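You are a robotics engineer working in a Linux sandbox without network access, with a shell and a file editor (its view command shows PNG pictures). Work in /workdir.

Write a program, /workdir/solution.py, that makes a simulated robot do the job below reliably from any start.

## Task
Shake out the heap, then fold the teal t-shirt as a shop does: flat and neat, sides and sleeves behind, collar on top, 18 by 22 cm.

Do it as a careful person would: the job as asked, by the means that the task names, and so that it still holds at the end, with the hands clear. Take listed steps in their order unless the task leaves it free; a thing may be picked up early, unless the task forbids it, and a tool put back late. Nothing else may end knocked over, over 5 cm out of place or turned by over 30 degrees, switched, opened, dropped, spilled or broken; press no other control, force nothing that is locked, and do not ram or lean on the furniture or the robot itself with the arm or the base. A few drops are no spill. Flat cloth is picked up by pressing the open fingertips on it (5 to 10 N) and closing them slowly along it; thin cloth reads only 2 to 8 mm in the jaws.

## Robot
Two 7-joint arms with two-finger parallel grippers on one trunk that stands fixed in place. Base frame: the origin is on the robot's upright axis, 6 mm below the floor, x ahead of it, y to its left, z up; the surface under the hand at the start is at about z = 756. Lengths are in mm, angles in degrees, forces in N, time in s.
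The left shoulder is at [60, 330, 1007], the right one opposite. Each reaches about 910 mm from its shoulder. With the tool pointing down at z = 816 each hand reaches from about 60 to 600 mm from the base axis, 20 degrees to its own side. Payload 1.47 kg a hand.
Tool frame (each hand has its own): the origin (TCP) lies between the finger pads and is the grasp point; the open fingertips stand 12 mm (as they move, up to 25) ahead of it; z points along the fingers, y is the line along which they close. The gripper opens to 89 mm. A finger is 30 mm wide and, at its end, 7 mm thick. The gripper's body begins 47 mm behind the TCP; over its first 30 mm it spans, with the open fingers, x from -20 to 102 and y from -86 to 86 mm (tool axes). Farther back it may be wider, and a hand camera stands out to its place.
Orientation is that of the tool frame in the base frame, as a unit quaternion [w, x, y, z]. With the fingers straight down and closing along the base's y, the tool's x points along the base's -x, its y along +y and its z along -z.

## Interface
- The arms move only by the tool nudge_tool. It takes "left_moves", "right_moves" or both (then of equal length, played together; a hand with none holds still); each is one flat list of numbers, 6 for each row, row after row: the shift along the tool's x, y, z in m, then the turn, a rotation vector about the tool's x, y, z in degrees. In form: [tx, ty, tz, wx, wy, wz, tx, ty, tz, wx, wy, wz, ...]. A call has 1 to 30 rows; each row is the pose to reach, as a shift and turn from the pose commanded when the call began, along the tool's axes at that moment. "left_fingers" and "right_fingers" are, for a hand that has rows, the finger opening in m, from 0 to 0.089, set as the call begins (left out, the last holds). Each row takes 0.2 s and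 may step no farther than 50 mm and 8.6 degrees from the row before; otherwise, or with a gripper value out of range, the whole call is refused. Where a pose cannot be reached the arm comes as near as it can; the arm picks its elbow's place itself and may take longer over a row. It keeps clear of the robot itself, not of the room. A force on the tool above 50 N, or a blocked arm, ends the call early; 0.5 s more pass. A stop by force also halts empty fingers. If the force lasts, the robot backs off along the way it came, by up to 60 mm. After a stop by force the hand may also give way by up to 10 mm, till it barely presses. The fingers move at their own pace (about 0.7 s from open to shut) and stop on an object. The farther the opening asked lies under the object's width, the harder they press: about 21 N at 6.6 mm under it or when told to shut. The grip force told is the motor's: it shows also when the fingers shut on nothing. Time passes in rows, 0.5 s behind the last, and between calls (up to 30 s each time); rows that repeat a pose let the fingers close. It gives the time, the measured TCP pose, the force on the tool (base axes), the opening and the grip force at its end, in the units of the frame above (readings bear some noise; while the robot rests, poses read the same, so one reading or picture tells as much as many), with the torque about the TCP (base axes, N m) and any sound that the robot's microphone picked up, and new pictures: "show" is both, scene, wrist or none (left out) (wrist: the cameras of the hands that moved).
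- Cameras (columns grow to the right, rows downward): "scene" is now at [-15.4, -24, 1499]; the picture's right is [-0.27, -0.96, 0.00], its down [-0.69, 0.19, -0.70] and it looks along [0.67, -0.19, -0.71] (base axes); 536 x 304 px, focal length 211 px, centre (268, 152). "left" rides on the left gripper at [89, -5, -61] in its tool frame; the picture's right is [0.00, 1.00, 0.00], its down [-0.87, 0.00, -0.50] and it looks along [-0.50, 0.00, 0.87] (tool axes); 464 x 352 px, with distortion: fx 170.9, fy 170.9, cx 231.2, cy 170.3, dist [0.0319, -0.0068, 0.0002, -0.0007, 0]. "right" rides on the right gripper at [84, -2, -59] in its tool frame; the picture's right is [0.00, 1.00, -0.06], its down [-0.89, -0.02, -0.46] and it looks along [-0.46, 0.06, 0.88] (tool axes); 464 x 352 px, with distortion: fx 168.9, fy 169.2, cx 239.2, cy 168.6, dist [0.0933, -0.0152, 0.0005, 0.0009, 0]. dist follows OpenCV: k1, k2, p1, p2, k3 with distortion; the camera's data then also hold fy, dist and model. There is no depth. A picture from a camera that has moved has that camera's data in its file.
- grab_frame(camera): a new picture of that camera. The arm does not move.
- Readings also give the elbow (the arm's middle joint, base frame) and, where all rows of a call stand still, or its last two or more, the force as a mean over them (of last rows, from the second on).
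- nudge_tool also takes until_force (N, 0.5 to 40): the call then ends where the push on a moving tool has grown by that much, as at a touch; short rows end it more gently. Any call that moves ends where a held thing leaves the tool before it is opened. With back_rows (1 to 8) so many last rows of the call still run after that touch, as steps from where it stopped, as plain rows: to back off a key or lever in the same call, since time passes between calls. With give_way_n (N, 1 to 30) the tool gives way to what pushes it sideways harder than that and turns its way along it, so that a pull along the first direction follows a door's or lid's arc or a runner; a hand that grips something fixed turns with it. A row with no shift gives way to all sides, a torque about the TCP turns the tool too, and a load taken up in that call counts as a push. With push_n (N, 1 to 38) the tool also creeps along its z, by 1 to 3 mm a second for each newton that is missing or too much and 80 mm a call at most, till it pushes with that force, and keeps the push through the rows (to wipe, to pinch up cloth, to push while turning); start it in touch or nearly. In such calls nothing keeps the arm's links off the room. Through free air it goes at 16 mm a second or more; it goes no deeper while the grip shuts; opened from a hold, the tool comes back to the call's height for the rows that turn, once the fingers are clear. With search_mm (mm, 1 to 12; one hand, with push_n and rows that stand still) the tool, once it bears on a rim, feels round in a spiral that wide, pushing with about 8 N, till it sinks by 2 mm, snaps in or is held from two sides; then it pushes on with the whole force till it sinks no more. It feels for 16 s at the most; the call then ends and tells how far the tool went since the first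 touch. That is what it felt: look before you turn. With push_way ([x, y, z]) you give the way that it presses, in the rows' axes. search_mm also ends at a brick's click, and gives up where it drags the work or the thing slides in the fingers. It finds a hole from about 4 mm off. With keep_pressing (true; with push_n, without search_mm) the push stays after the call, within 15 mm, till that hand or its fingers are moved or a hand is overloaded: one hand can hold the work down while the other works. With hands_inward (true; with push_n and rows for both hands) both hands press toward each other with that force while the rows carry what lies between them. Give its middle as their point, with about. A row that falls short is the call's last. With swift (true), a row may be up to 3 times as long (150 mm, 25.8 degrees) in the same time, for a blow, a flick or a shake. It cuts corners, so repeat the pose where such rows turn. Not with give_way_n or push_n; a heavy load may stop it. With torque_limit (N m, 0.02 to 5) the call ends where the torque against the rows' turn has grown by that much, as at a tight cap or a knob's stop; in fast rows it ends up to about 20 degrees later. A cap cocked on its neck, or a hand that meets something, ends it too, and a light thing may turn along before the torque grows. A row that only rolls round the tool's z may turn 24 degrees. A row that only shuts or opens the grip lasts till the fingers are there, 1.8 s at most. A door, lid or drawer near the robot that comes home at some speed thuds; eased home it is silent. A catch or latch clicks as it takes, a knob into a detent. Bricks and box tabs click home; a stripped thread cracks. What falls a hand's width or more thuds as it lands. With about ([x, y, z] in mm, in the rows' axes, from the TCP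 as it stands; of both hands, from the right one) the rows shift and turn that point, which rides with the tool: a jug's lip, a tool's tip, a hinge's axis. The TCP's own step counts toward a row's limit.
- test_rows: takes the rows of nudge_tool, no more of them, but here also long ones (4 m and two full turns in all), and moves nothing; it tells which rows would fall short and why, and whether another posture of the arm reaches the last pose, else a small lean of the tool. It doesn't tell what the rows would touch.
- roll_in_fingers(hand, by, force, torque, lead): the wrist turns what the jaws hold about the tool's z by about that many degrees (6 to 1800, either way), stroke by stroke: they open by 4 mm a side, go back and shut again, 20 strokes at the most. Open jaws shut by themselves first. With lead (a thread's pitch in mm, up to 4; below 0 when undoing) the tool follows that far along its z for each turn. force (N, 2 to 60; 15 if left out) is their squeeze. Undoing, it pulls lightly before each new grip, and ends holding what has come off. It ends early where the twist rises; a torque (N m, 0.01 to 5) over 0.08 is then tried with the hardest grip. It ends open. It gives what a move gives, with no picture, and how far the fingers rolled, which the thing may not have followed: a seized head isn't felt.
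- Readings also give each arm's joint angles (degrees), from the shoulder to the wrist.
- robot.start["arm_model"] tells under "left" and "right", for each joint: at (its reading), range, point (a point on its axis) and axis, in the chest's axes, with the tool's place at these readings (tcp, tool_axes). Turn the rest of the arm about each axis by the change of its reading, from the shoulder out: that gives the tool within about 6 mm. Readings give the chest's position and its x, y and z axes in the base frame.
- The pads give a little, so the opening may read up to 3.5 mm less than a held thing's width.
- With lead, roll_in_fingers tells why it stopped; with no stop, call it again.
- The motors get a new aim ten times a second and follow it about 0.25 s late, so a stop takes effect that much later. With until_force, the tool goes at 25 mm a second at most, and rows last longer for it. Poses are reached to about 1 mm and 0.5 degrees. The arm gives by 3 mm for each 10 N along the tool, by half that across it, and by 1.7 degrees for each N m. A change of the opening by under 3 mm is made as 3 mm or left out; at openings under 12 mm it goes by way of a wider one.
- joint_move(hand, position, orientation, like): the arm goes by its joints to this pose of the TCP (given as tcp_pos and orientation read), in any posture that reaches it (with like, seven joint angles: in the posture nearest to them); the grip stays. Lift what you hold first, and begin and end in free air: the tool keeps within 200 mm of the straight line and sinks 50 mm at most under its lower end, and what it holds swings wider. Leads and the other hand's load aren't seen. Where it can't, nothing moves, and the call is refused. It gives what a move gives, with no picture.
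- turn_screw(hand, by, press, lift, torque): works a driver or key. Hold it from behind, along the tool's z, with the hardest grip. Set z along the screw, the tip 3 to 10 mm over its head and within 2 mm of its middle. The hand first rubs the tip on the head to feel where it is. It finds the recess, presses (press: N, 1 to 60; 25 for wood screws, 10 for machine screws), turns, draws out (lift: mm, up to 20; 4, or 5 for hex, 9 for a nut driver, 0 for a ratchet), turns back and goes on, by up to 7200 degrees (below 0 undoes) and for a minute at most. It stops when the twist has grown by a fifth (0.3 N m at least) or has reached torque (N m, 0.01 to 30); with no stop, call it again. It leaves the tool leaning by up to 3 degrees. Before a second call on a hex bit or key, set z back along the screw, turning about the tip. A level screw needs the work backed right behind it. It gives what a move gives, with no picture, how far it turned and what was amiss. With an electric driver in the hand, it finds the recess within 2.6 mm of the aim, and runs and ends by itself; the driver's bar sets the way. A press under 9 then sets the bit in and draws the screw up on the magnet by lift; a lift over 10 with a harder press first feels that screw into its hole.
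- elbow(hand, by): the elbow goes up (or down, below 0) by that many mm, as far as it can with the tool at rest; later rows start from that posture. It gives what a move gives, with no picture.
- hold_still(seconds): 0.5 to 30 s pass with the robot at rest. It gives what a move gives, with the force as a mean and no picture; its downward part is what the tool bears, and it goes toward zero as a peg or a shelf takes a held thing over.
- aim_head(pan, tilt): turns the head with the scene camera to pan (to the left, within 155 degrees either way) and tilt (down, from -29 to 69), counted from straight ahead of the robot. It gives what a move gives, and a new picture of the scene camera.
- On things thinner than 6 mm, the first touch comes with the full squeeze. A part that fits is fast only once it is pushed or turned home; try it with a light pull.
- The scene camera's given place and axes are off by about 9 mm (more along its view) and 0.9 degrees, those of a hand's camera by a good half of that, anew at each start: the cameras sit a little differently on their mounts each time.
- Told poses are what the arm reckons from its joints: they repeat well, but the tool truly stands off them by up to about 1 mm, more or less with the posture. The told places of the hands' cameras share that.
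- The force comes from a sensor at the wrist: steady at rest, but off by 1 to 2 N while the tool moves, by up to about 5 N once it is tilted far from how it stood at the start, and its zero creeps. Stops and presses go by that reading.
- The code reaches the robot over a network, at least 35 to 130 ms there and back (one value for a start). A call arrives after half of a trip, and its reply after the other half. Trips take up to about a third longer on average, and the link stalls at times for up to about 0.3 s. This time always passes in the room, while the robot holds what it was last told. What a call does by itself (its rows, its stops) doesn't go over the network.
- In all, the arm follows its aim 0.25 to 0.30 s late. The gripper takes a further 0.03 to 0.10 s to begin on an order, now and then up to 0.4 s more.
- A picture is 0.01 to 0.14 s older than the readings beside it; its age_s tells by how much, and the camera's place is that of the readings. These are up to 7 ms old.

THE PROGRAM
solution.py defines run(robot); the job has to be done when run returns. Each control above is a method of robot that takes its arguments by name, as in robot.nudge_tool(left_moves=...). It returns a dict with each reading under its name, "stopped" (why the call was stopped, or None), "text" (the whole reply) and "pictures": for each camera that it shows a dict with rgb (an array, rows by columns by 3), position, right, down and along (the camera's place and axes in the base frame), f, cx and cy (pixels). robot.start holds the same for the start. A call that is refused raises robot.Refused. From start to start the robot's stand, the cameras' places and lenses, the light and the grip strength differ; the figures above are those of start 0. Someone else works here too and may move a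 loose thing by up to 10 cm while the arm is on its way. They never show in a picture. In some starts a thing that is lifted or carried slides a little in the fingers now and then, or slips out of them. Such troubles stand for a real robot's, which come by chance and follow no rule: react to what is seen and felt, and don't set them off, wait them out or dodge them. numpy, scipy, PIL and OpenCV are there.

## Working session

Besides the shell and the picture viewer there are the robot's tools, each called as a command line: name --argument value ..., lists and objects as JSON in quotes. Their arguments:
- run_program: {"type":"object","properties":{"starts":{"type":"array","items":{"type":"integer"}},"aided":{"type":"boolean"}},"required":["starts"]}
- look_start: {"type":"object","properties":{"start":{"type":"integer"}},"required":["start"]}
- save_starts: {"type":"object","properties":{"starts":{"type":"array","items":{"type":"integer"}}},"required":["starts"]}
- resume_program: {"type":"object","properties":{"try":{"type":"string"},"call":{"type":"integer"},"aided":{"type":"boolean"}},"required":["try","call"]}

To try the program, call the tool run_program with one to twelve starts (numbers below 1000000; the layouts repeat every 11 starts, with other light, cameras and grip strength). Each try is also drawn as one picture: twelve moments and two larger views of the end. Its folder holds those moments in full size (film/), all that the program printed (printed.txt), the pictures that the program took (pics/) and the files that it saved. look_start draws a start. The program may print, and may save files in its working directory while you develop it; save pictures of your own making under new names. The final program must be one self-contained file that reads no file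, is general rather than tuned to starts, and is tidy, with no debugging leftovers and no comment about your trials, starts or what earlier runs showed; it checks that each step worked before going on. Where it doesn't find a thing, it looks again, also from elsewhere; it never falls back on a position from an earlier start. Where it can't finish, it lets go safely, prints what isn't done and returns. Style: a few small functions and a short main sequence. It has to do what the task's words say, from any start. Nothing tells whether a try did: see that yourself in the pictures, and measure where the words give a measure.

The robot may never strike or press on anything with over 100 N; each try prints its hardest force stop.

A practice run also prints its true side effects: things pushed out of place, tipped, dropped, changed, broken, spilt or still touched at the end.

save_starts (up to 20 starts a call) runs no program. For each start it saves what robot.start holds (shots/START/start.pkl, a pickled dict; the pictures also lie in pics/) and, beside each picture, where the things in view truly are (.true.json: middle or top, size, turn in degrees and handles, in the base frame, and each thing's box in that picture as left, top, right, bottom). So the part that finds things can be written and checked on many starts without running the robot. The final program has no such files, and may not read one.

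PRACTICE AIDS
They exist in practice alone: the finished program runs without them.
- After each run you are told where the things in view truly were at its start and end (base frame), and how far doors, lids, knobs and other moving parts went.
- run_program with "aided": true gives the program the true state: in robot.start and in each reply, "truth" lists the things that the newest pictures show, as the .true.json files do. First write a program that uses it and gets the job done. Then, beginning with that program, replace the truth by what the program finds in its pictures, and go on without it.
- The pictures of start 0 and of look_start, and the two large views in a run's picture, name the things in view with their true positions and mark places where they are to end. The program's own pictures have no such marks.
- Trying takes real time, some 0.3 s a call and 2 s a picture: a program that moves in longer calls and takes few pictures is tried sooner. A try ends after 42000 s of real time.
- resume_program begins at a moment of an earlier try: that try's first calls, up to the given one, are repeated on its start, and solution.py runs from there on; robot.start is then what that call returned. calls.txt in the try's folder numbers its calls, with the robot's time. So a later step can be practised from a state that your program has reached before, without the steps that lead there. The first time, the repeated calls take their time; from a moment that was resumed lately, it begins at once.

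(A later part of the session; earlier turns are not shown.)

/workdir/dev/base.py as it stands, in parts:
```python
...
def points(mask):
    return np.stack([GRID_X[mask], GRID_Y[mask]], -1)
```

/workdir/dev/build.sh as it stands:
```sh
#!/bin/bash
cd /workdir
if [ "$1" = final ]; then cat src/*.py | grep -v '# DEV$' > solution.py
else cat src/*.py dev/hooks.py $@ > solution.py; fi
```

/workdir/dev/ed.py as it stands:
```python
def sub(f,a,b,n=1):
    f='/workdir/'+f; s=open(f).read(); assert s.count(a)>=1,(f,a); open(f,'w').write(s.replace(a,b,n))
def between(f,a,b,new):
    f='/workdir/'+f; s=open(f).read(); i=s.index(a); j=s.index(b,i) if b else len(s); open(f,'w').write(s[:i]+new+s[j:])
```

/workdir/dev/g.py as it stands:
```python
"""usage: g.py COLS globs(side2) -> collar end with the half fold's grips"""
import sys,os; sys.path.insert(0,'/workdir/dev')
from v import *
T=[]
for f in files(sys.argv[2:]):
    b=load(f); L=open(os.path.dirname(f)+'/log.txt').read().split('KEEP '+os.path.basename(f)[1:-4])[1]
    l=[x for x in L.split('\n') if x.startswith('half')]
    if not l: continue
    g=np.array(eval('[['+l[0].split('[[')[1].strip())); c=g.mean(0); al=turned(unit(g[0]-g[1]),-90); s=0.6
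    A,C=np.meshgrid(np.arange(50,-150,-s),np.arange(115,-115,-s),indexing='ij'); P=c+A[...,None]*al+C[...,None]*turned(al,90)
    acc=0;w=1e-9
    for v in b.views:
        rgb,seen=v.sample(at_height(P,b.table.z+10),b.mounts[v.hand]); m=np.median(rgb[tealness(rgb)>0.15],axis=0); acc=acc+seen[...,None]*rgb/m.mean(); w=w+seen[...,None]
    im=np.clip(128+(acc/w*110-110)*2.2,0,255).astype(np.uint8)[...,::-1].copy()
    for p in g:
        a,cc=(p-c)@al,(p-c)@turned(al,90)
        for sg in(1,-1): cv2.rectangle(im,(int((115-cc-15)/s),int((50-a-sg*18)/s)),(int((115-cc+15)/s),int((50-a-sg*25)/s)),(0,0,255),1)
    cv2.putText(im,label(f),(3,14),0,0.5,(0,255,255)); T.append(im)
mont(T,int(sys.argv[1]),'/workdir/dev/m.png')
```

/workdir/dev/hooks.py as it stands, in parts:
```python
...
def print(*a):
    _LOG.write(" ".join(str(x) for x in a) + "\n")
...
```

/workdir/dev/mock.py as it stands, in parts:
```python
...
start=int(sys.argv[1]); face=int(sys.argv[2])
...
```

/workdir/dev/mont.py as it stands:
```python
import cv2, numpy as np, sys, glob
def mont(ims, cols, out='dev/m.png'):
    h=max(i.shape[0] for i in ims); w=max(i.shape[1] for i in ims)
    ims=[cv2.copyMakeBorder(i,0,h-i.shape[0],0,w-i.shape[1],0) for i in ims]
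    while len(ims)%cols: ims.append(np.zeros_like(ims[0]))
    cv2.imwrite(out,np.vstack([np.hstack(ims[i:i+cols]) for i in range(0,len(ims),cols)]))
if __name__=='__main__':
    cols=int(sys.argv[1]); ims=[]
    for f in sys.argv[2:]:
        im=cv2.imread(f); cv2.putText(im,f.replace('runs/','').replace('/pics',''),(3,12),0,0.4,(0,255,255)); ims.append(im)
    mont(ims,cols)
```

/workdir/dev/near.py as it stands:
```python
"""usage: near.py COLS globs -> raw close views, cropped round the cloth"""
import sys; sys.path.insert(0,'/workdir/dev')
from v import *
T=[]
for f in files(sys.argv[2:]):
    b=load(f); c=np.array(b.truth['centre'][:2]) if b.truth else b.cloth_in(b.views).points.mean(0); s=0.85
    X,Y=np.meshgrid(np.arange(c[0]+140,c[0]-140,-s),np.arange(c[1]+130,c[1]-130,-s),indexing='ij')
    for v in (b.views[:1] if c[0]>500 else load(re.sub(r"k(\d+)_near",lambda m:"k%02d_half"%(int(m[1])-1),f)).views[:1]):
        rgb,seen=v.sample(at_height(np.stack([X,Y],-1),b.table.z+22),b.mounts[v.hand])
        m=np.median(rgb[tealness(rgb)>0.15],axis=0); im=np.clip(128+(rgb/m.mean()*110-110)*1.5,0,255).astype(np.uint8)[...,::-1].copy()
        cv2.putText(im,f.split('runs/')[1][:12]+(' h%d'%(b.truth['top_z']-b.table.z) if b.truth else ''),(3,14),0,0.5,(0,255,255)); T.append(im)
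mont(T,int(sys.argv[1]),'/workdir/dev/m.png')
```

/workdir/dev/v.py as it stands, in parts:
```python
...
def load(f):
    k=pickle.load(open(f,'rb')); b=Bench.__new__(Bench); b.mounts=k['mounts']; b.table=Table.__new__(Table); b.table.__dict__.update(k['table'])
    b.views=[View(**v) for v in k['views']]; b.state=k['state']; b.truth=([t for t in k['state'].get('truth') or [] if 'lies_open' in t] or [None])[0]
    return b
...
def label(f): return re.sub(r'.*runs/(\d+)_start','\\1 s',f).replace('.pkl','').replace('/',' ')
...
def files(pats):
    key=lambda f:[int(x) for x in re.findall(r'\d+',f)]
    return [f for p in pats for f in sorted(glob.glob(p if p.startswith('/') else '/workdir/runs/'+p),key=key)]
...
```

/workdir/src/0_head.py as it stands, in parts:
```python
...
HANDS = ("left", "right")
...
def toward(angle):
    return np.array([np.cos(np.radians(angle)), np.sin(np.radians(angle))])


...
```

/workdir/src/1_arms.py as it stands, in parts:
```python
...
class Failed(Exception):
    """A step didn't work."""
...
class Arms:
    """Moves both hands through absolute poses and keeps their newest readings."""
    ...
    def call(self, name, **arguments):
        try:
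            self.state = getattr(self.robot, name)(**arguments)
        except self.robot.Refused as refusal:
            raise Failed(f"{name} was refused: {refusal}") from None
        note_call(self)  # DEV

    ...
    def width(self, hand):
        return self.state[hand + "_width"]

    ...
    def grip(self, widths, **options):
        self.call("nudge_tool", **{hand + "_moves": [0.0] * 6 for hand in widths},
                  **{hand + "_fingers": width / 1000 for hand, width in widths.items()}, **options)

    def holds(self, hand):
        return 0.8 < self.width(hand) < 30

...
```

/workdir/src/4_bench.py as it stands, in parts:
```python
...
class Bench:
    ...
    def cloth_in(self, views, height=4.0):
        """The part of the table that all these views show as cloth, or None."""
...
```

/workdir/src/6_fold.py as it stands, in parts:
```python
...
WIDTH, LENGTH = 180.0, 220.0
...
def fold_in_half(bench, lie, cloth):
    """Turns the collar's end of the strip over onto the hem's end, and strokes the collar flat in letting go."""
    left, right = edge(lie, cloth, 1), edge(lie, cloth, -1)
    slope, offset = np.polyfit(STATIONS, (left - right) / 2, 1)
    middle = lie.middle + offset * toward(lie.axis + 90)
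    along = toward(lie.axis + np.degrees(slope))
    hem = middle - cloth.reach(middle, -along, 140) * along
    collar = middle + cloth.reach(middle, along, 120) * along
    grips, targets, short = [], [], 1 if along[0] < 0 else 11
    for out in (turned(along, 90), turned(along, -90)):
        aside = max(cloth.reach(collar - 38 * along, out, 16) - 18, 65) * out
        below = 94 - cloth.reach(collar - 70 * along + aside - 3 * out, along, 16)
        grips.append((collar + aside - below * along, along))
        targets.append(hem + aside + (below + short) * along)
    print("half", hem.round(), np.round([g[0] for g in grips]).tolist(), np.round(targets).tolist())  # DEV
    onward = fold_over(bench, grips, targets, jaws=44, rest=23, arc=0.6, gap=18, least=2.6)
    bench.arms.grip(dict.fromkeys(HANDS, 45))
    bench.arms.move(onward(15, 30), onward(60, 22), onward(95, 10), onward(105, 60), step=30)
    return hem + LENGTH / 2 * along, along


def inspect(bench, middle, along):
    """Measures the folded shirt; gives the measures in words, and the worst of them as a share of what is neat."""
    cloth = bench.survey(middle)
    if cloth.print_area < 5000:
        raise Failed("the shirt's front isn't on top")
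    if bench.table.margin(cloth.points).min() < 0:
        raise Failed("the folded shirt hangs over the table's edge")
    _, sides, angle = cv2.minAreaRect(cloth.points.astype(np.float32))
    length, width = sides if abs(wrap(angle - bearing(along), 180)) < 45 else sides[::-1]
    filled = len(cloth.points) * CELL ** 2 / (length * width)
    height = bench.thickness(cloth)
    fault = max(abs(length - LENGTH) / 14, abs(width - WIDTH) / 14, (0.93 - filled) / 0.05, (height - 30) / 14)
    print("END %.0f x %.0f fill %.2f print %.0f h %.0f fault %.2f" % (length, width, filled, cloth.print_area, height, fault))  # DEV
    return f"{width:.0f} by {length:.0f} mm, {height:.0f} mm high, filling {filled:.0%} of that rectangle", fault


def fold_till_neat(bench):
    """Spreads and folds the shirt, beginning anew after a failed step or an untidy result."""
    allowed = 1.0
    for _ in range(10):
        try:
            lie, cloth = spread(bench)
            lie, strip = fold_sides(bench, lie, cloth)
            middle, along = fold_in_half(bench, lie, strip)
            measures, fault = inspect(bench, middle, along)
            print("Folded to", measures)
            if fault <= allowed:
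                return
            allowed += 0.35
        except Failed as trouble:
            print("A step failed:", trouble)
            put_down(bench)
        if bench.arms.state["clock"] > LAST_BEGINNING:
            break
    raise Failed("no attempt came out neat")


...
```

View /workdir/dev/m.png

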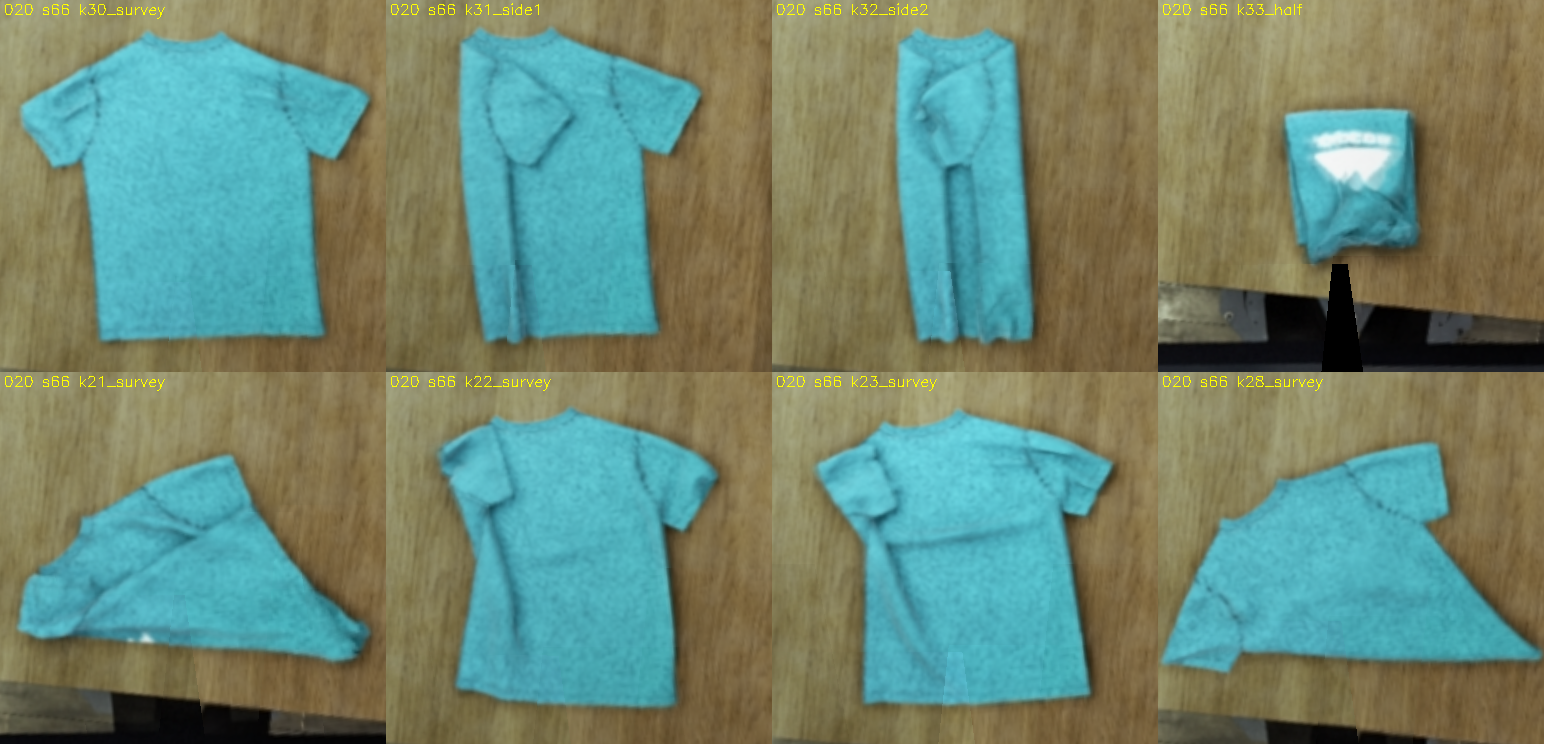

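```bash
cd /workdir && cat > dev/hw.py <<'EOF'
import sys,re,glob
for run in sys.argv[1:]:
  for d in sorted(glob.glob(f'/workdir/runs/{run}_start*'),key=lambda d:int(d.split('start')[1])):
    L=open(d+'/log.txt').read()
    for m in re.finditer(r'^half \[ *(\d+).*?^END[^\n]*',L,re.S|re.M):
        t=m[0]; far=int(m[1])<500
        P=[re.findall(r' w (\S+)',l) for l in t.split('\n') if l.startswith('pinched')]; F=[re.findall(r' w (\S+)',l) for l in t.split('\n') if l.startswith('folded')]
        o=1 if far else -1
        print(d[-10:].replace('_start',' '),'far ' if far else 'near',*P[-1][::o],'>',*F[0][::o],'miss' if 'MISSED' in t else '',re.sub(r'END|fill|print|fault.*','',t.split('\n')[-1]))
EOF
python dev/hw.py 014 019 020 | paste - - | column -t -s$'\t'
```

```text
bash: column: command not found
```

```bash
cd /workdir && python dev/hw.py 014 019 020 | sed 's/  */ /g; s/ x /x/'
```

```text
14 22 far 5.9 6.8 > 5.6 6.8 230x178 0.93 9472 h 42 
14 23 near 5.9 4.5 > 5.6 4.5 218x190 0.88 9396 h 36 
14 23 near 5.9 4.5 > 5.3 3.6 209x166 0.92 9608 h 76 
14 23 near 6.7 3.6 > 5.9 3.6 210x174 0.94 9860 h 38 
14 24 near 4.8 6.4 > 4.8 4.8 230x174 0.93 9332 h 62 
14 24 near 7.7 4.5 > 6.7 4.5 224x176 0.92 9096 h 60 
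14 24 near 6.7 4.8 > 6.4 4.5 221x182 0.89 9220 h 78 
14 24 near 4.8 4.5 > 3.8 4.5 212x196 0.87 9104 h 52 
14 25 near 4.8 5.2 > 4.4 4.4 220x177 0.92 9456 h 39 
14 26 near 5.2 4.0 > 4.8 4.0 210x174 0.92 9580 h 36 
14 27 near 5.5 4.8 > 5.2 4.4 222x179 0.94 8892 h 33 
14 28 near 6.0 2.8 > 4.4 2.8 208x182 0.89 9464 h 39 
14 29 near 6.8 4.0 > 4.0 4.0 225x182 0.92 8328 h 39 
14 30 near 6.0 6.0 > 4.4 6.0 219x180 0.94 9328 h 30 
14 31 near 6.4 4.0 > 6.1 3.5 214x182 0.95 9408 h 33 
14 32 near 4.4 4.8 > 3.7 4.8 220x188 0.93 8864 h 32 
14 33 far 5.1 4.8 > 4.5 6.1 233x187 0.91 9264 h 39 
19 34 near 5.6 3.6 > 5.2 3.2 215x183 0.91 8916 h 44 
19 35 near 6.0 4.0 > 4.8 4.0 230x192 0.89 8936 h 56 
19 35 near 7.2 4.0 > 6.4 4.4 210x181 0.91 9376 h 34 
19 36 near 6.4 3.2 > 6.1 3.2 214x181 0.90 9360 h 36 
19 37 near 6.8 4.4 > 4.4 3.6 219x181 0.93 8948 h 39 
19 38 near 6.8 5.6 > 3.6 5.6 216x176 0.92 8868 h 68 
19 38 near 6.0 4.8 > 5.6 4.4 217x184 0.92 8584 h 32 
19 39 near 5.2 6.1 > 4.4 6.1 211x175 0.95 9852 h 36 
19 40 near 5.2 5.9 > 4.3 5.9 214x182 0.93 8892 h 33 
19 41 near 3.6 6.0 > 3.6 4.8 217x178 0.93 8568 h 45 
19 41 near 6.0 4.1 > 5.3 4.1 228x182 0.90 8356 h 34 
19 42 near 4.0 4.0 > 4.0 4.3 230x185 0.89 9472 h 60 
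19 42 near 7.8 5.9 > 4.3 5.6 214x191 0.91 9280 h 33 
19 43 near 4.5 5.6 > 4.5 5.2 235x175 0.90 9328 h 56 
19 43 near 5.6 4.9 > 5.2 3.8 229x185 0.91 9380 h 68 
19 43 near 4.9 3.8 > 4.9 3.8 211x181 0.90 8992 h 45 
19 44 far 6.9 6.9 > 4.8 6.4 224x192 0.91 8808 h 36 
19 45 near 6.0 4.4 > 5.6 4.4 224x178 0.89 9112 h 50 
19 45 near 4.4 5.3 > 4.4 5.3 223x181 0.93 8972 h 33 
20 46 near 6.6 3.9 > 6.2 3.5 220x174 0.94 9412 h 33 
20 47 near 6.5 5.1 > 4.8 4.8 215x187 0.93 9084 h 33 
20 48 near 4.8 4.5 > 4.5 4.5 215x178 0.94 8388 h 34 
20 49 near 6.4 6.0 > 4.4 6.0 230x183 0.89 8928 h 34 
20 50 near 6.8 3.6 > 6.0 3.6 212x179 0.92 9544 h 34 
20 51 near 5.9 4.5 > 5.6 3.5 221x183 0.90 8872 h 36 
20 52 near 4.8 6.8 > 4.8 6.4 226x180 0.92 8112 h 36 
20 53 near 4.7 3.9 > 4.4 3.6 230x174 0.92 9396 h 34 
20 54 near 6.1 4.5 > 4.5 4.0 217x178 0.93 8916 h 34 
20 55 far 4.4 6.1 > 4.0 6.1 219x189 0.91 8732 h 33 
20 56 near 6.1 3.6 > 4.7 3.6 226x198 0.92 8680 h 34 
20 56 near 5.0 5.0 > 5.0 4.7 213x187 0.93 8540 h 42 
20 66 far 5.9 5.9 > 5.3 5.9 235x188 0.90 8548 h 30 
20 66 far 4.5 3.1 > 3.9 2.8 213x179 0.90 7300 h 46 
```

```bash
cd /workdir && cat > dev/tr.py <<'EOF'
import sys; sys.path.insert(0,'/workdir/dev')
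from v import *
R=[]
for i,f in enumerate(files(sys.argv[1:])):
    b=load(f); t=b.truth; r=b.cloth_in(b.views)
    if i==0: print(t)
    _, sides, angle = cv2.minAreaRect(r.points.astype(np.float32))
    al=toward(angle if sides[0]>sides[1] else angle+90); n=np.array(t['neck']); h=np.array(t['own_corners'][:2]); al*=np.sign(al@(n[:2]-t['centre'][:2]))
    R.append((round(max(sides)),round(min(sides)),t.get('size'),'neck-hem %.0f tip-neck %.0f z %.0f'%((n[:2]-h.mean(0)[:2])@al,(r.points@al).max()-n[:2]@al,n[2]-b.table.z),label(f)[:7]))
for r in sorted(R,key=lambda r:r[0]): print(*r)
EOF
python dev/tr.py '01[34678]_start*/k*_half.pkl'
```

```text
{'name': 'teal t-shirt', 'centre': [419.0, 1.0, 769.0], 'corners': [[299.0, -69.0, 766.0], [502.0, -105.0, 775.0], [525.0, 80.0, 772.0], [334.0, 102.0, 758.0]], 'top_z': 789.0, 'own_corners': [[336.0, -11.0, 763.0], [333.0, 48.0, 765.0], [400.0, -36.0, 768.0], [407.0, 47.0, 763.0]], 'lies_open': 0.27, 'neck': [313.0, 15.0, 757.0]}
208 182 None neck-hem -8 tip-neck 35 z 32 014 s28
209 166 None neck-hem 4 tip-neck 13 z 7 014 s23
210 174 None neck-hem 4 tip-neck 13 z 16 014 s23
210 174 None neck-hem -1 tip-neck 22 z 41 014 s26
212 183 None neck-hem 5 tip-neck 15 z 31 013 s9 
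212 196 None neck-hem 14 tip-neck 14 z 5 014 s24
213 176 None neck-hem 8 tip-neck 9 z 12 016 s28
214 182 None neck-hem 24 tip-neck 5 z 1 014 s31
216 176 None neck-hem 20 tip-neck 6 z 21 013 s6 
216 194 None neck-hem 20 tip-neck 17 z 1 013 s10
218 190 None neck-hem 6 tip-neck 22 z 33 014 s23
218 174 None neck-hem 24 tip-neck 8 z 7 018 s26
219 180 None neck-hem 13 tip-neck 13 z 5 014 s30
220 177 None neck-hem 17 tip-neck 14 z 14 014 s25
220 188 None neck-hem 19 tip-neck 9 z 16 014 s32
221 182 None neck-hem 29 tip-neck 12 z 1 014 s24
222 179 None neck-hem 22 tip-neck 9 z 1 014 s27
223 192 None neck-hem 21 tip-neck 15 z 1 013 s0 
223 191 None neck-hem 27 tip-neck 12 z 11 013 s1 
224 176 None neck-hem 32 tip-neck 11 z 1 014 s24
225 182 None neck-hem 10 tip-neck 18 z 20 014 s29
225 183 None neck-hem 38 tip-neck 7 z 1 017 s33
228 182 None neck-hem 38 tip-neck 8 z 11 013 s2 
228 192 None neck-hem 26 tip-neck 18 z 1 013 s7 
228 191 None neck-hem 35 tip-neck 8 z 17 013 s8 
230 178 None neck-hem 32 tip-neck 18 z 1 014 s22
230 174 None neck-hem 44 tip-neck 7 z 1 014 s24
231 183 None neck-hem 41 tip-neck 11 z 2 013 s4 
233 187 None neck-hem 45 tip-neck 8 z 1 014 s33
236 184 None neck-hem 35 tip-neck 20 z 1 013 s5 
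237 189 None neck-hem 33 tip-neck 30 z -4 013 s11
238 181 None neck-hem 29 tip-neck 26 z -5 014 s33
```

```bash
cd /workdir && cat > /tmp/mv.py <<'EOF'
import sys; sys.path.insert(0,'/workdir/dev')
from v import *
D=[]
for f in files(['01[0-4]_start*/k02_close.pkl']):
    a=load(f).truth; b=load(f.replace('k02_close','k01_survey')).truth
    if a and b: D.append(int(np.linalg.norm(np.subtract(a['centre'],b['centre']))))
print(len(D),max(D))
F=[]
for f in files(['019_start*/log.txt','020_start*/log.txt']):
    for l in open(f):
        if l.startswith('over'): F.append(max(np.linalg.norm(eval(x)) for x in re.findall(r'F (\[.*?\])',l)))
print(len(F),np.percentile(F,[50,90,99,100]).round(1))
EOF
python /tmp/mv.py; grep -l 'lost the cloth\|MISSED\|left the' runs/01[0-9]_start*/log.txt runs/020*/log.txt | tr '\n' ' '; grep -h '>>' runs/019*/log.txt runs/020*/log.txt | sed 's/[-0-9.]\+/N/g' | cut -c1-140 | sort | uniq -c | sort -rn | head
```

```text
60 0
435 [ 3.3  7.   8.9 11.3]
runs/012_start10/log.txt runs/012_start4/log.txt runs/012_start7/log.txt runs/013_start3/log.txt 
```

```bash
cd /workdir && PYTHONPATH=dev python - <<'EOF'
from ed import *
sub('src/6_fold.py', "1 if along[0] < 0 else 11", "8 if along[0] < 0 else 20")
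sub('src/6_fold.py', "least=2.6", "least=3.3")
sub('src/6_fold.py', "abs(length - LENGTH) / 14, abs(width - WIDTH) / 14, (0.93 - filled) / 0.05, (height - 30) / 14", "abs(length - LENGTH) / 16, abs(width - WIDTH) / 15, (0.93 - filled) / 0.05, (height - 36) / 5")
sub('src/6_fold.py', "allowed += 0.35", "allowed += 0.25")
EOF
cat > dev/slip.py <<'EOF'


import os
_PLAN = {1: ("shake_and_lay", 2, "held", 0.5), 2: ("lay_down", 1, "left", 0.4), 3: ("lay_down", 2, "right", 0.4),
         4: ("spread_by_shoulders", 1, "held", 0.5), 0: ("lay_down", 2, "held", 0.4), 6: ("fold_over", 1, "left", 0.5),
         7: ("fold_over", 2, "left", 0.5), 8: ("fold_over", 3, "right", 0.5), 9: ("fold_over", 3, "held", 0.6),
         10: ("lay_down", 3, "left", 0.4), 5: ("lay_down", 2, "held", 0.4), 11: ("fold_over", 1, "held", 0.4)}
_WHERE = _PLAN.get(int(os.getcwd().split("start")[-1]) if "start" in os.getcwd() else 1)
_COUNT = [0]
_move = Arms.move
def _slippy(self, *stations, **options):
    if _WHERE and sys._getframe(1).f_code.co_name == _WHERE[0]:
        _COUNT[0] += 1
        if _COUNT[0] == _WHERE[1]:
            _move(self, *stations[:max(1, int(len(stations) * _WHERE[3]))], **options)
            hands = [h for h in HANDS if _WHERE[2] == h or _WHERE[2] == "held" and self.holds(h)]
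            self.grip(dict.fromkeys(hands, 45)); self.call("hold_still", seconds=0.5); self.grip(dict.fromkeys(hands, 0))
            raise Failed("INJECTED %s %s" % (_WHERE[0], [self.width(h) for h in HANDS]))
    _move(self, *stations, **options)
Arms.move = _slippy
EOF
dev/build.sh dev/slip.py; python dev/mock.py 1 0 2>&1 | grep -v '^over\|^pinched' | cut -c1-120 | head -20; cat dev/variant.py | head -8
```

```text
JOINT MOVE right
JOINT MOVE right
JOINT MOVE right
JOINT MOVE right
JOINT MOVE right
JOINT MOVE right
J7 right 161.1570555057097 126.2
J7 right 163.68826496921983 126.2
J7 right 166.44974705268774 126.2
J7 right 168.76848713042432 126.2
J7 right 171.2453652304229 126.2
J7 right 171.9830426755512 126.2
J7 right 172.73429911758302 126.2
J7 right 172.73429954832145 128.2
J7 right 164.750702522621 128.2
JOINT MOVE right
UNTANGLE right [87.0, -47.8, -45.6, 119.1, -32.1, 97.2, 57.88082138767069]
KEEP 01_survey t 7.0 []
fit 100.3 284.8 size 0.900 axis 16 crease 1000 0 | 82.9 208.5 size 0.900 axis 275 crease -6 -89 | print 0.0 sleeve 349
  slender 0.035

VARIANT = {}
def choose_variant(bench):
    x = bench.arms.robot.start["left_tcp_pos"][0]
    starts = [362.2,432.0,397.6,416.5,369.3,409.7,399.1,347.7,375.7,438.8,411.8,446.4]
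    n = int(np.argmin(np.abs(np.array(starts) - x)))
    VARIANT.update(limit=112, lax=25)
    VARIANT.update([dict(d=11, inset=19, jaws=40), dict(d=20, inset=22, jaws=40), dict(d=13, inset=25, jaws=52)][n % 3])
```

```bash
cd /workdir && python - <<'EOF'
s=open('dev/slip.py').read()
s=s.replace('''_WHERE = _PLAN.get(int(os.getcwd().split("start")[-1]) if "start" in os.getcwd() else 1)
''','')
s=s.replace('''    if _WHERE and sys''','''    starts = [362.2,432.0,397.6,416.5,369.3,409.7,399.1,347.7,375.7,438.8,411.8,446.4]
    _WHERE = _PLAN[int(np.argmin(np.abs(np.array(starts) - self.robot.start["left_tcp_pos"][0])))]
    if _WHERE and sys''')
s=s.replace('5: ("lay_down", 2, "held", 0.4)','5: ("lay_down", 2, "left", 0.7)').replace('0: ("lay_down", 2, "held", 0.4)','0: ("lay_down", 2, "left", 0.4)')
open('dev/slip.py','w').write(s)
EOF
dev/build.sh dev/slip.py; for s in 0 3 8; do python dev/mock.py $s 0 2>&1 | grep 'INJ\|Error\|Not done' | cut -c1-120; done
```

```text
A step failed: INJECTED lay_down [4, 4]
A step failed: INJECTED lay_down [4, 4]
A step failed: INJECTED fold_over [4, 4]
Not done: the shirt isn't folded flat and to size; no attempt came out neat
```

run_program --starts '[0,1,2,3,4,5,6,7,8,9,10,11]' --aided true

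```text
start 0: the program ran to its end; ended at 311 s after 172 calls; force stops 0; side effects: none; picture: runs/021_start0/film.png
truly, at the start (base frame, mm): teal t-shirt middle [614.0, -243.0, 793.0], its own corners (two of the hem, then the upper outer ends) [[540.0, -202.0, 757.0], [579.0, -228.0, 758.0], [669.0, -261.0, 757.0], [576.0, -170.0, 757.0]], the middle of its top edge [630.0, -207.0, 757.0], 17% lying open
truly, at the end (base frame, mm): teal t-shirt middle [639.0, -13.0, 771.0], its own corners (two of the hem, then the upper outer ends) [[724.0, -14.0, 770.0], [727.0, -37.0, 768.0], [651.0, 32.0, 776.0], [648.0, -26.0, 768.0]], the middle of its top edge [740.0, -45.0, 769.0], 24% lying open

start 1: the program ran to its end; ended at 754 s after 428 calls; force stops 0; side effects: none; picture: runs/021_start1/film.png
truly, at the start (base frame, mm): teal t-shirt middle [576.0, -271.0, 787.0], its own corners (two of the hem, then the upper outer ends) [[495.0, -270.0, 755.0], [567.0, -265.0, 755.0], [610.0, -376.0, 755.0], [528.0, -190.0, 755.0]], the middle of its top edge [659.0, -303.0, 757.0], 20% lying open
truly, at the end (base frame, mm): teal t-shirt middle [620.0, 13.0, 767.0], its own corners (two of the hem, then the upper outer ends) [[698.0, 56.0, 764.0], [689.0, -22.0, 765.0], [640.0, 64.0, 774.0], [659.0, -23.0, 765.0]], the middle of its top edge [735.0, 17.0, 756.0], 27% lying open

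start 2: the program ran to its end; ended at 202 s after 122 calls; force stops 0; side effects: none; picture: runs/021_start2/film.png
truly, at the start (base frame, mm): teal t-shirt middle [616.0, -117.0, 785.0], its own corners (two of the hem, then the upper outer ends) [[536.0, -133.0, 753.0], [606.0, -112.0, 753.0], [673.0, -211.0, 753.0], [550.0, -49.0, 753.0]], the middle of its top edge [703.0, -129.0, 755.0], 20% lying open
truly, at the end (base frame, mm): teal t-shirt middle [385.0, 2.0, 765.0], its own corners (two of the hem, then the upper outer ends) [[306.0, -5.0, 758.0], [308.0, 35.0, 768.0], [372.0, -32.0, 771.0], [376.0, 34.0, 760.0]], the middle of its top edge [271.0, 10.0, 754.0], 27% lying open

start 3: the program ran to its end; ended at 318 s after 166 calls; force stops 0; side effects: none; picture: runs/021_start3/film.png
truly, at the start (base frame, mm): teal t-shirt middle [616.0, -201.0, 790.0], its own corners (two of the hem, then the upper outer ends) [[535.0, -198.0, 758.0], [607.0, -194.0, 758.0], [650.0, -306.0, 758.0], [568.0, -119.0, 758.0]], the middle of its top edge [698.0, -233.0, 760.0], 20% lying open
truly, at the end (base frame, mm): teal t-shirt middle [444.0, 0.0, 770.0], its own corners (two of the hem, then the upper outer ends) [[351.0, -4.0, 770.0], [364.0, 40.0, 766.0], [431.0, -27.0, 772.0], [429.0, 60.0, 766.0]], the middle of its top edge [348.0, 30.0, 761.0], 25% lying open

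start 4: the program ran to its end; ended at 608 s after 348 calls; force stops 0; side effects: none; picture: runs/021_start4/film.png
truly, at the start (base frame, mm): teal t-shirt middle [600.0, -184.0, 792.0], its own corners (two of the hem, then the upper outer ends) [[519.0, -192.0, 760.0], [590.0, -179.0, 760.0], [646.0, -284.0, 760.0], [542.0, -109.0, 760.0]], the middle of its top edge [685.0, -206.0, 762.0], 20% lying open
truly, at the end (base frame, mm): teal t-shirt middle [616.0, -7.0, 772.0], its own corners (two of the hem, then the upper outer ends) [[707.0, -4.0, 774.0], [703.0, -36.0, 771.0], [633.0, 27.0, 773.0], [620.0, -63.0, 768.0]], the middle of its top edge [713.0, -19.0, 789.0], 24% lying open

start 5: the program ran to its end; ended at 160 s after 87 calls; force stops 0; side effects: none; picture: runs/021_start5/film.png
truly, at the start (base frame, mm): teal t-shirt middle [609.0, -190.0, 780.0], its own corners (two of the hem, then the upper outer ends) [[690.0, -179.0, 748.0], [619.0, -195.0, 748.0], [559.0, -92.0, 748.0], [670.0, -263.0, 748.0]], the middle of its top edge [523.0, -172.0, 750.0], 20% lying open
truly, at the end (base frame, mm): teal t-shirt middle [624.0, -5.0, 761.0], its own corners (two of the hem, then the upper outer ends) [[710.0, 8.0, 761.0], [698.0, -65.0, 757.0], [639.0, 42.0, 760.0], [658.0, -63.0, 759.0]], the middle of its top edge [737.0, 7.0, 748.0], 25% lying open

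start 6: the program ran to its end; ended at 521 s after 281 calls; force stops 0; side effects: none; picture: runs/021_start6/film.png
truly, at the start (base frame, mm): teal t-shirt middle [602.0, -182.0, 780.0], its own corners (two of the hem, then the upper outer ends) [[682.0, -170.0, 748.0], [612.0, -187.0, 748.0], [551.0, -84.0, 748.0], [663.0, -254.0, 748.0]], the middle of its top edge [516.0, -164.0, 750.0], 20% lying open
truly, at the end (base frame, mm): teal t-shirt middle [621.0, -7.0, 760.0], its own corners (two of the hem, then the upper outer ends) [[695.0, 2.0, 764.0], [693.0, -21.0, 756.0], [649.0, 33.0, 760.0], [618.0, -34.0, 754.0]], the middle of its top edge [733.0, 27.0, 749.0], 26% lying open

start 7: the program ran to its end; ended at 460 s after 248 calls; force stops 0; side effects: none; picture: runs/021_start7/film.png
truly, at the start (base frame, mm): teal t-shirt middle [602.0, -129.0, 782.0], its own corners (two of the hem, then the upper outer ends) [[523.0, -144.0, 751.0], [592.0, -125.0, 751.0], [658.0, -225.0, 750.0], [539.0, -60.0, 750.0]], the middle of its top edge [690.0, -143.0, 752.0], 20% lying open
truly, at the end (base frame, mm): teal t-shirt middle [614.0, -10.0, 763.0], its own corners (two of the hem, then the upper outer ends) [[698.0, 13.0, 765.0], [704.0, -26.0, 759.0], [632.0, 35.0, 762.0], [621.0, -17.0, 754.0]], the middle of its top edge [719.0, -23.0, 760.0], 24% lying open

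start 8: the program ran to its end; ended at 348 s after 200 calls; force stops 0; side effects: none; picture: runs/021_start8/film.png
truly, at the start (base frame, mm): teal t-shirt middle [572.0, -233.0, 788.0], its own corners (two of the hem, then the upper outer ends) [[653.0, -230.0, 756.0], [581.0, -239.0, 756.0], [532.0, -130.0, 756.0], [624.0, -311.0, 756.0]], the middle of its top edge [488.0, -205.0, 758.0], 20% lying open
truly, at the end (base frame, mm): teal t-shirt middle [613.0, -6.0, 767.0], its own corners (two of the hem, then the upper outer ends) [[698.0, -6.0, 771.0], [710.0, -39.0, 768.0], [629.0, 32.0, 770.0], [620.0, -62.0, 764.0]], the middle of its top edge [715.0, -19.0, 760.0], 25% lying open

start 9: the program ran to its end; ended at 424 s after 225 calls; force stops 0; side effects: none; picture: runs/021_start9/film.png
truly, at the start (base frame, mm): teal t-shirt middle [561.0, -248.0, 780.0], its own corners (two of the hem, then the upper outer ends) [[642.0, -248.0, 748.0], [570.0, -255.0, 748.0], [524.0, -144.0, 748.0], [611.0, -328.0, 748.0]], the middle of its top edge [478.0, -218.0, 750.0], 20% lying open
truly, at the end (base frame, mm): teal t-shirt middle [595.0, -9.0, 760.0], its own corners (two of the hem, then the upper outer ends) [[688.0, 22.0, 758.0], [700.0, -24.0, 761.0], [616.0, 45.0, 760.0], [590.0, -40.0, 755.0]], the middle of its top edge [700.0, -23.0, 764.0], 24% lying open

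start 10: the program ran to its end; ended at 376 s after 219 calls; force stops 0; side effects: none; picture: runs/021_start10/film.png
truly, at the start (base frame, mm): teal t-shirt middle [593.0, -212.0, 785.0], its own corners (two of the hem, then the upper outer ends) [[512.0, -217.0, 753.0], [584.0, -206.0, 753.0], [636.0, -314.0, 753.0], [538.0, -135.0, 753.0]], the middle of its top edge [678.0, -237.0, 755.0], 20% lying open
truly, at the end (base frame, mm): teal t-shirt middle [404.0, -14.0, 766.0], its own corners (two of the hem, then the upper outer ends) [[303.0, -16.0, 765.0], [315.0, 18.0, 762.0], [379.0, -35.0, 770.0], [390.0, 43.0, 761.0]], the middle of its top edge [298.0, -8.0, 765.0], 24% lying open

start 11: the program ran to its end; ended at 300 s after 180 calls; force stops 0; side effects: none; picture: runs/021_start11/film.png
truly, at the start (base frame, mm): teal t-shirt middle [615.0, -243.0, 793.0], its own corners (two of the hem, then the upper outer ends) [[541.0, -202.0, 757.0], [579.0, -228.0, 758.0], [669.0, -261.0, 757.0], [576.0, -170.0, 757.0]], the middle of its top edge [630.0, -207.0, 757.0], 17% lying open
truly, at the end (base frame, mm): teal t-shirt middle [422.0, -17.0, 768.0], its own corners (two of the hem, then the upper outer ends) [[341.0, -40.0, 763.0], [338.0, 18.0, 770.0], [420.0, -41.0, 776.0], [409.0, -100.0, 765.0]], the middle of its top edge [315.0, -4.0, 757.0], 27% lying open
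```

```bash
cd /workdir; python dev/sum.py 021 | sed 's/()//g; s/ U / /g; s/ U / /g; s/[0-9]*_laid@[0-9]*([0-9.]*)/L/g; s/ FOLD//g; s/[0-9]*_near@[0-9]*([0-9.]*)//g; s/_side\([12]\)@[0-9]*([0-9.]*)/s\1/g; s/ fill//g; s/ print//g'; python dev/near.py 6 '021_start*/k*_near.pkl'
```

```text
0: 01@12(0.17) L L T448 L T450 L T446 D !INJECTED lay_down [0.0, 4.0]! 12@127(0.17) L L T531 D D 19@190(0.62) T341 D 20@217(0.93) T353 D 21@236(0.93) 22s1 23s2 24_half@304(0.24)  END 212 x 174 0.93 9852 h 39 fault 0.60
1: 01@11(0.2) !INJECTED shake_and_lay [88.7, 0.0]! 03@38(0.19) L T478 D 08@70(0.69) L T520 D 13@104(0.39) L T512 D 18@142(0.38) L T432 L T481 D D 25@200(0.45) L T444 L T489 D D 32@259(0.44) L T545 D D 37@300(0.63) T338 D 38@324(0.95) 39s1 40s2 41_half@397(0.25)  END 218 x 182 0.93 8668 h 42 fault 1.20 43@403(0.25) L L T477 D 50@469(0.31) L T511 D 55@502(0.31) L T515 D 60@534(0.31) L T529 D 65@568(0.3) L T540 D 70@608(0.29) L T535 D D 75@644(0.7) T364 D 76@671(0.94) 77s1 78s2 79_half@748(0.27)  END 229 x 188 0.92 8532 h 34 fault 0.54
2: 01@12(0.2) L T529 !INJECTED lay_down [0.0, 3.6]! 05@52(0.26) L T535 D 10@89(0.57) T310 D 11@115(0.94) T352 D 12@139(0.95) 13s1 14s2 15_half@196(0.27)  END 229 x 185 0.90 9088 h 38 fault 0.59
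3: 01@13(0.2) L T537 D !INJECTED lay_down [4.1, 0.0]! 06@70(0.23) L T509 D 11@106(0.36) L T503 D D 16@148(0.32) L T526 D 21@188(0.54) T332 D 22@216(0.93) T366 D 23@242(0.95) 24s1 25s2 26_half@313(0.25)  END 215 x 184 0.90 9304 h 38 fault 0.52
4: 01@12(0.2) L T537 D D 06@54(0.72) T373 !INJECTED spread_by_shoulders [0.0, 0.0]! SH:l SH:r 07@76(0.27) L T545 D D 12@120(0.6) T348 D 13@144(0.85) T348 D 14@166(0.91) 15s1 16s2 17_half@230(0.27) !the shirt's front isn't on top! 18@235(0.27) L L T491 D 25@288(0.4) L T492 D 30@322(0.39) L T507 D 35@355(0.41) L T465 D 40@396(0.52) L T500 D 45@436(0.52) L T516 D 50@475(0.44) L T495 D D 55@511(0.64) T372 D !the shirt could not be spread flat! 56@536(0.95) 57s1 58s2 59_half@602(0.24)  END 204 x 183 0.92 9212 h 38 fault 0.99
5: 01@13(0.2) L T478 D !INJECTED lay_down [0.0, 3.6]! 06@58(0.63) T373 D 07@83(0.94) 08s1 09s2 10_half@154(0.25)  END 223 x 174 0.93 9244 h 39 fault 0.60
6: 01@12(0.2) L T495 D D 06@58(0.65) T363 D 07@82(0.95) !INJECTED fold_over [0.0, 3.3]! 08@105(0.9) T309 D 09@139(0.91) T310 D 10@160(0.95) L T496 D D 15@200(0.67) T334 D 16@224(0.91) T354 D 17@245(0.96) 18s1 19s2 20_half@324(0.27)  END 239 x 181 0.90 9576 h 38 fault 1.18 22@330(0.27) L L T547 D D 29@400(0.56) T347 D 30@422(0.89) T359 D 31@444(0.91) 32s1 33s2 34_half@515(0.26)  END 231 x 183 0.90 9684 h 34 fault 0.69
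7: 01@14(0.2) L T488 D D 06@52(0.67) T369 D 07@76(0.95) 08s1 !INJECTED fold_over [0.0, 2.3]! 09@121(0.57) L T494 D 14@158(0.63) L T455 SH:r L T523 D 21@216(0.52) T258 D 22@240(0.75) L T511 D 27@286(0.57) T289 D 28@311(0.89) L T475 D D 33@356(0.68) T373 D 34@382(0.96) 35s1 36s2 37_half@453(0.24)  END 214 x 180 0.94 9016 h 36 fault 0.38
8: 01@12(0.2) L T487 D D 06@56(0.64) T360 D 07@83(0.94) 08s1 09s2 !INJECTED fold_over [3.5, 1.8]! 10@157(0.29) L L T466 D D 17@220(0.64) T345 D 18@246(0.92) T362 D 19@271(0.94) 20s1 21s2 22_half@341(0.25)  END 212 x 184 0.92 9156 h 30 fault 0.48
9: 01@12(0.2) L T486 D D 06@59(0.69) T376 D 07@82(0.94) 08s1 09s2 !INJECTED fold_over [0.0, 0.0]! 10@152(0.29) L L T453 L T482 D 19@250(0.59) L T479 D 24@283(0.58) L T531 D D 29@323(0.7) T369 D 30@348(0.95) 31s1 32s2 33_half@419(0.24)  END 208 x 178 0.96 9252 h 34 fault 0.75
10: 01@13(0.2) L T493 D D 06@56(0.64) T359 !INJECTED lay_down [0.0, 3.2]! 07@90(0.28) L T434 SH:l L T507 D 14@150(0.44) T259 D SH:l 15@178(0.78) T283 D 16@205(0.79) L T538 D 21@245(0.68) T366 D 22@274(0.95) T366 D 23@305(0.95) 24s1 25s2 26_half@371(0.24)  END 218 x 179 0.92 9296 h 40 fault 0.90
11: 01@14(0.17) L L T465 D 08@70(0.53) L T524 D 13@104(0.4) L T542 D 18@141(0.62) T297 D 19@163(0.9) T312 D 20@186(0.91) !INJECTED fold_over [0.0, 0.0]! 21@211(0.91) T324 D 22@236(0.9) 23s1 24s2 25_half@294(0.27)  END 223 x 185 0.93 8252 h 38 fault 0.34
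```

View /workdir/dev/m.png

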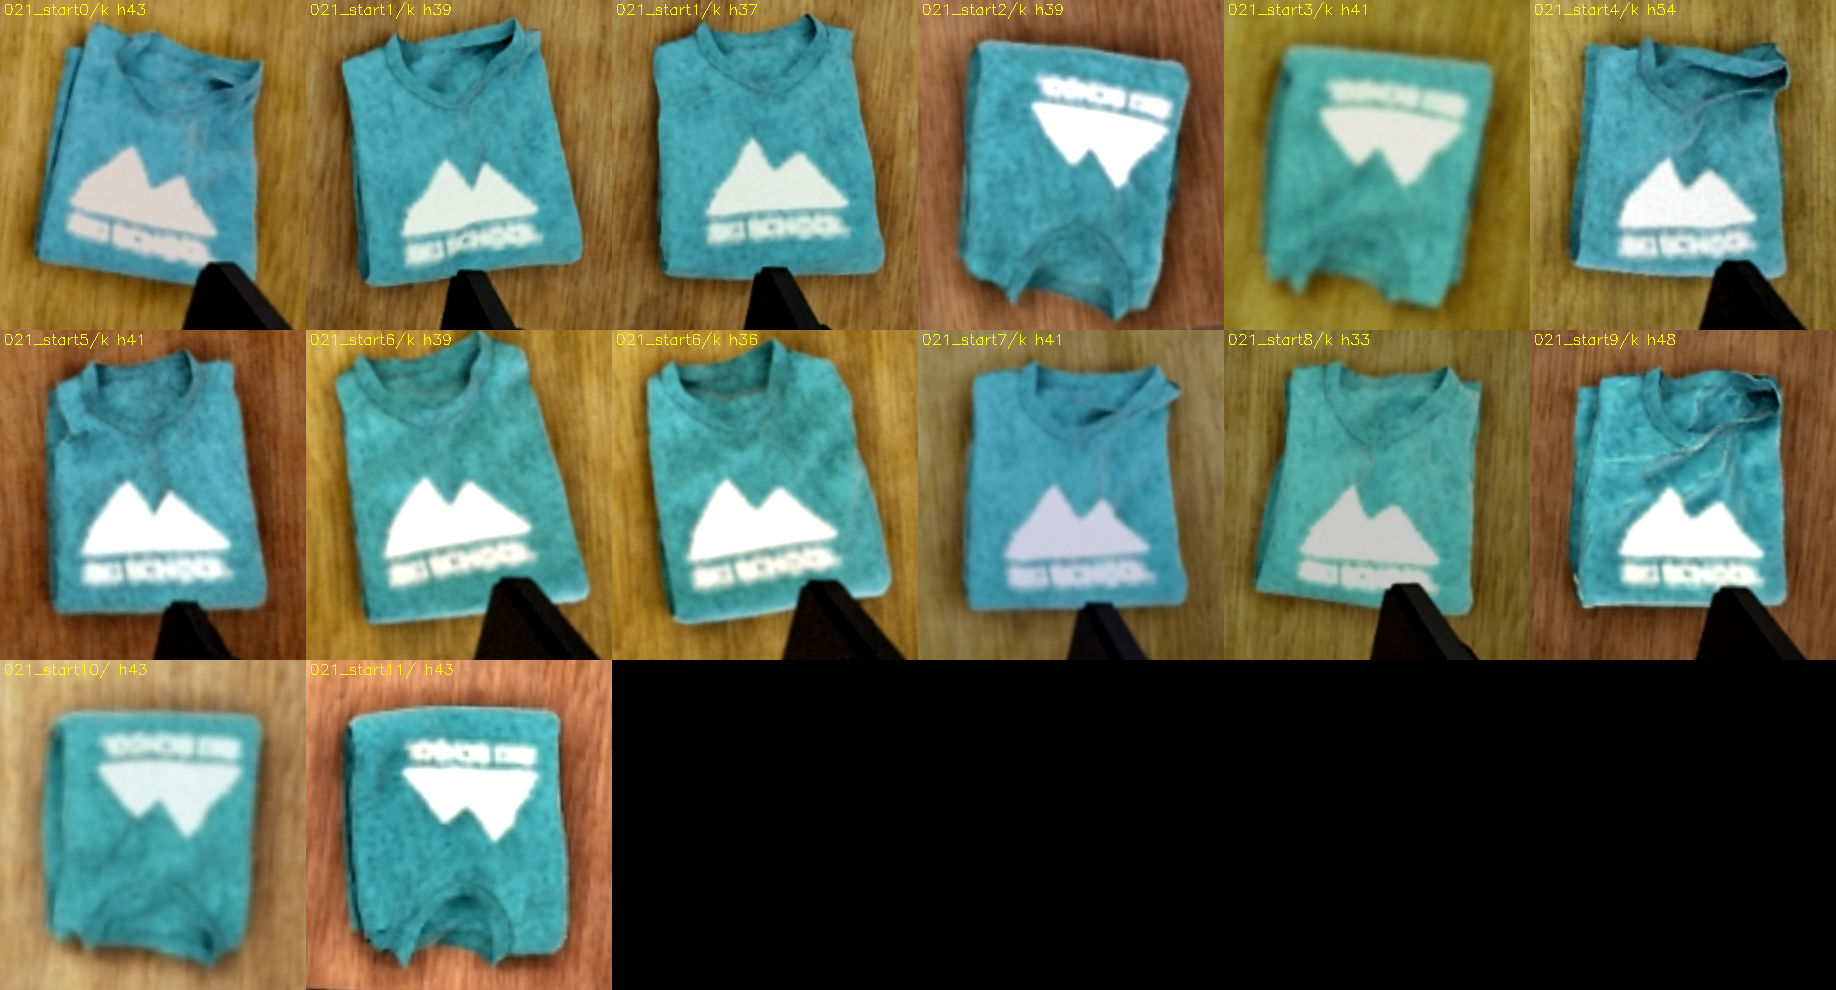

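```bash
cd /workdir; python dev/sym2.py '020_start*/k*_side2.pkl' '021_start*/k*_side2.pkl'; sed -i 's/s=0.6$/s=0.9/; s/np.arange(50,-150,-s)/np.arange(55,-105,-s)/; s/sg\*18/sg*22/; s/sg\*25/sg*29/; s/cv2.putText(im,label(f),/cv2.putText(im,label(f)[:11],/' dev/g.py; python dev/g.py 6 '020_start*/k*_side2.pkl' '021_start*/k*_side2.pkl'
```

```text
[[11, 51, 85, 90], [5, 54, 75, 103], [4, 52, 77, 84], [8, 52, 79, 93], [13, 51, 83, 80], [5, 51, 84, 85], [11, 51, 83, 83], [11, 53, 87, 81], [7, 53, 75, 95], [-5, 52, 83, 83], [10, 53, 79, 89], [-5, 44, 93, 82], [-6, 51, 91, 79], [4, 51, 78, 89], [-4, 50, 79, 88], [15, 51, 84, 97], [2, 51, 81, 101], [-2, 51, 90, 77], [6, 51, 86, 84], [-6, 44, 83, 72], [4, 51, 80, 82], [12, 52, 87, 80], [8, 50, 91, 77], [8, 52, 86, 81], [-8, 49, 88, 94], [5, 50, 73, 87], [-9, 50, 84, 84], [3, 52, 81, 83], [-13, 51, 81, 87], [3, 51, 81, 85], [1, 45, 79, 95]]
[ 3.09256764 50.61509437 82.78967415 86.10624607] [7.08612244 2.19418584 4.9109361  7.1403266 ]
[-0.10528367 83.11527102] [ 0.12737506 85.71233008] 4.853936378099166
```

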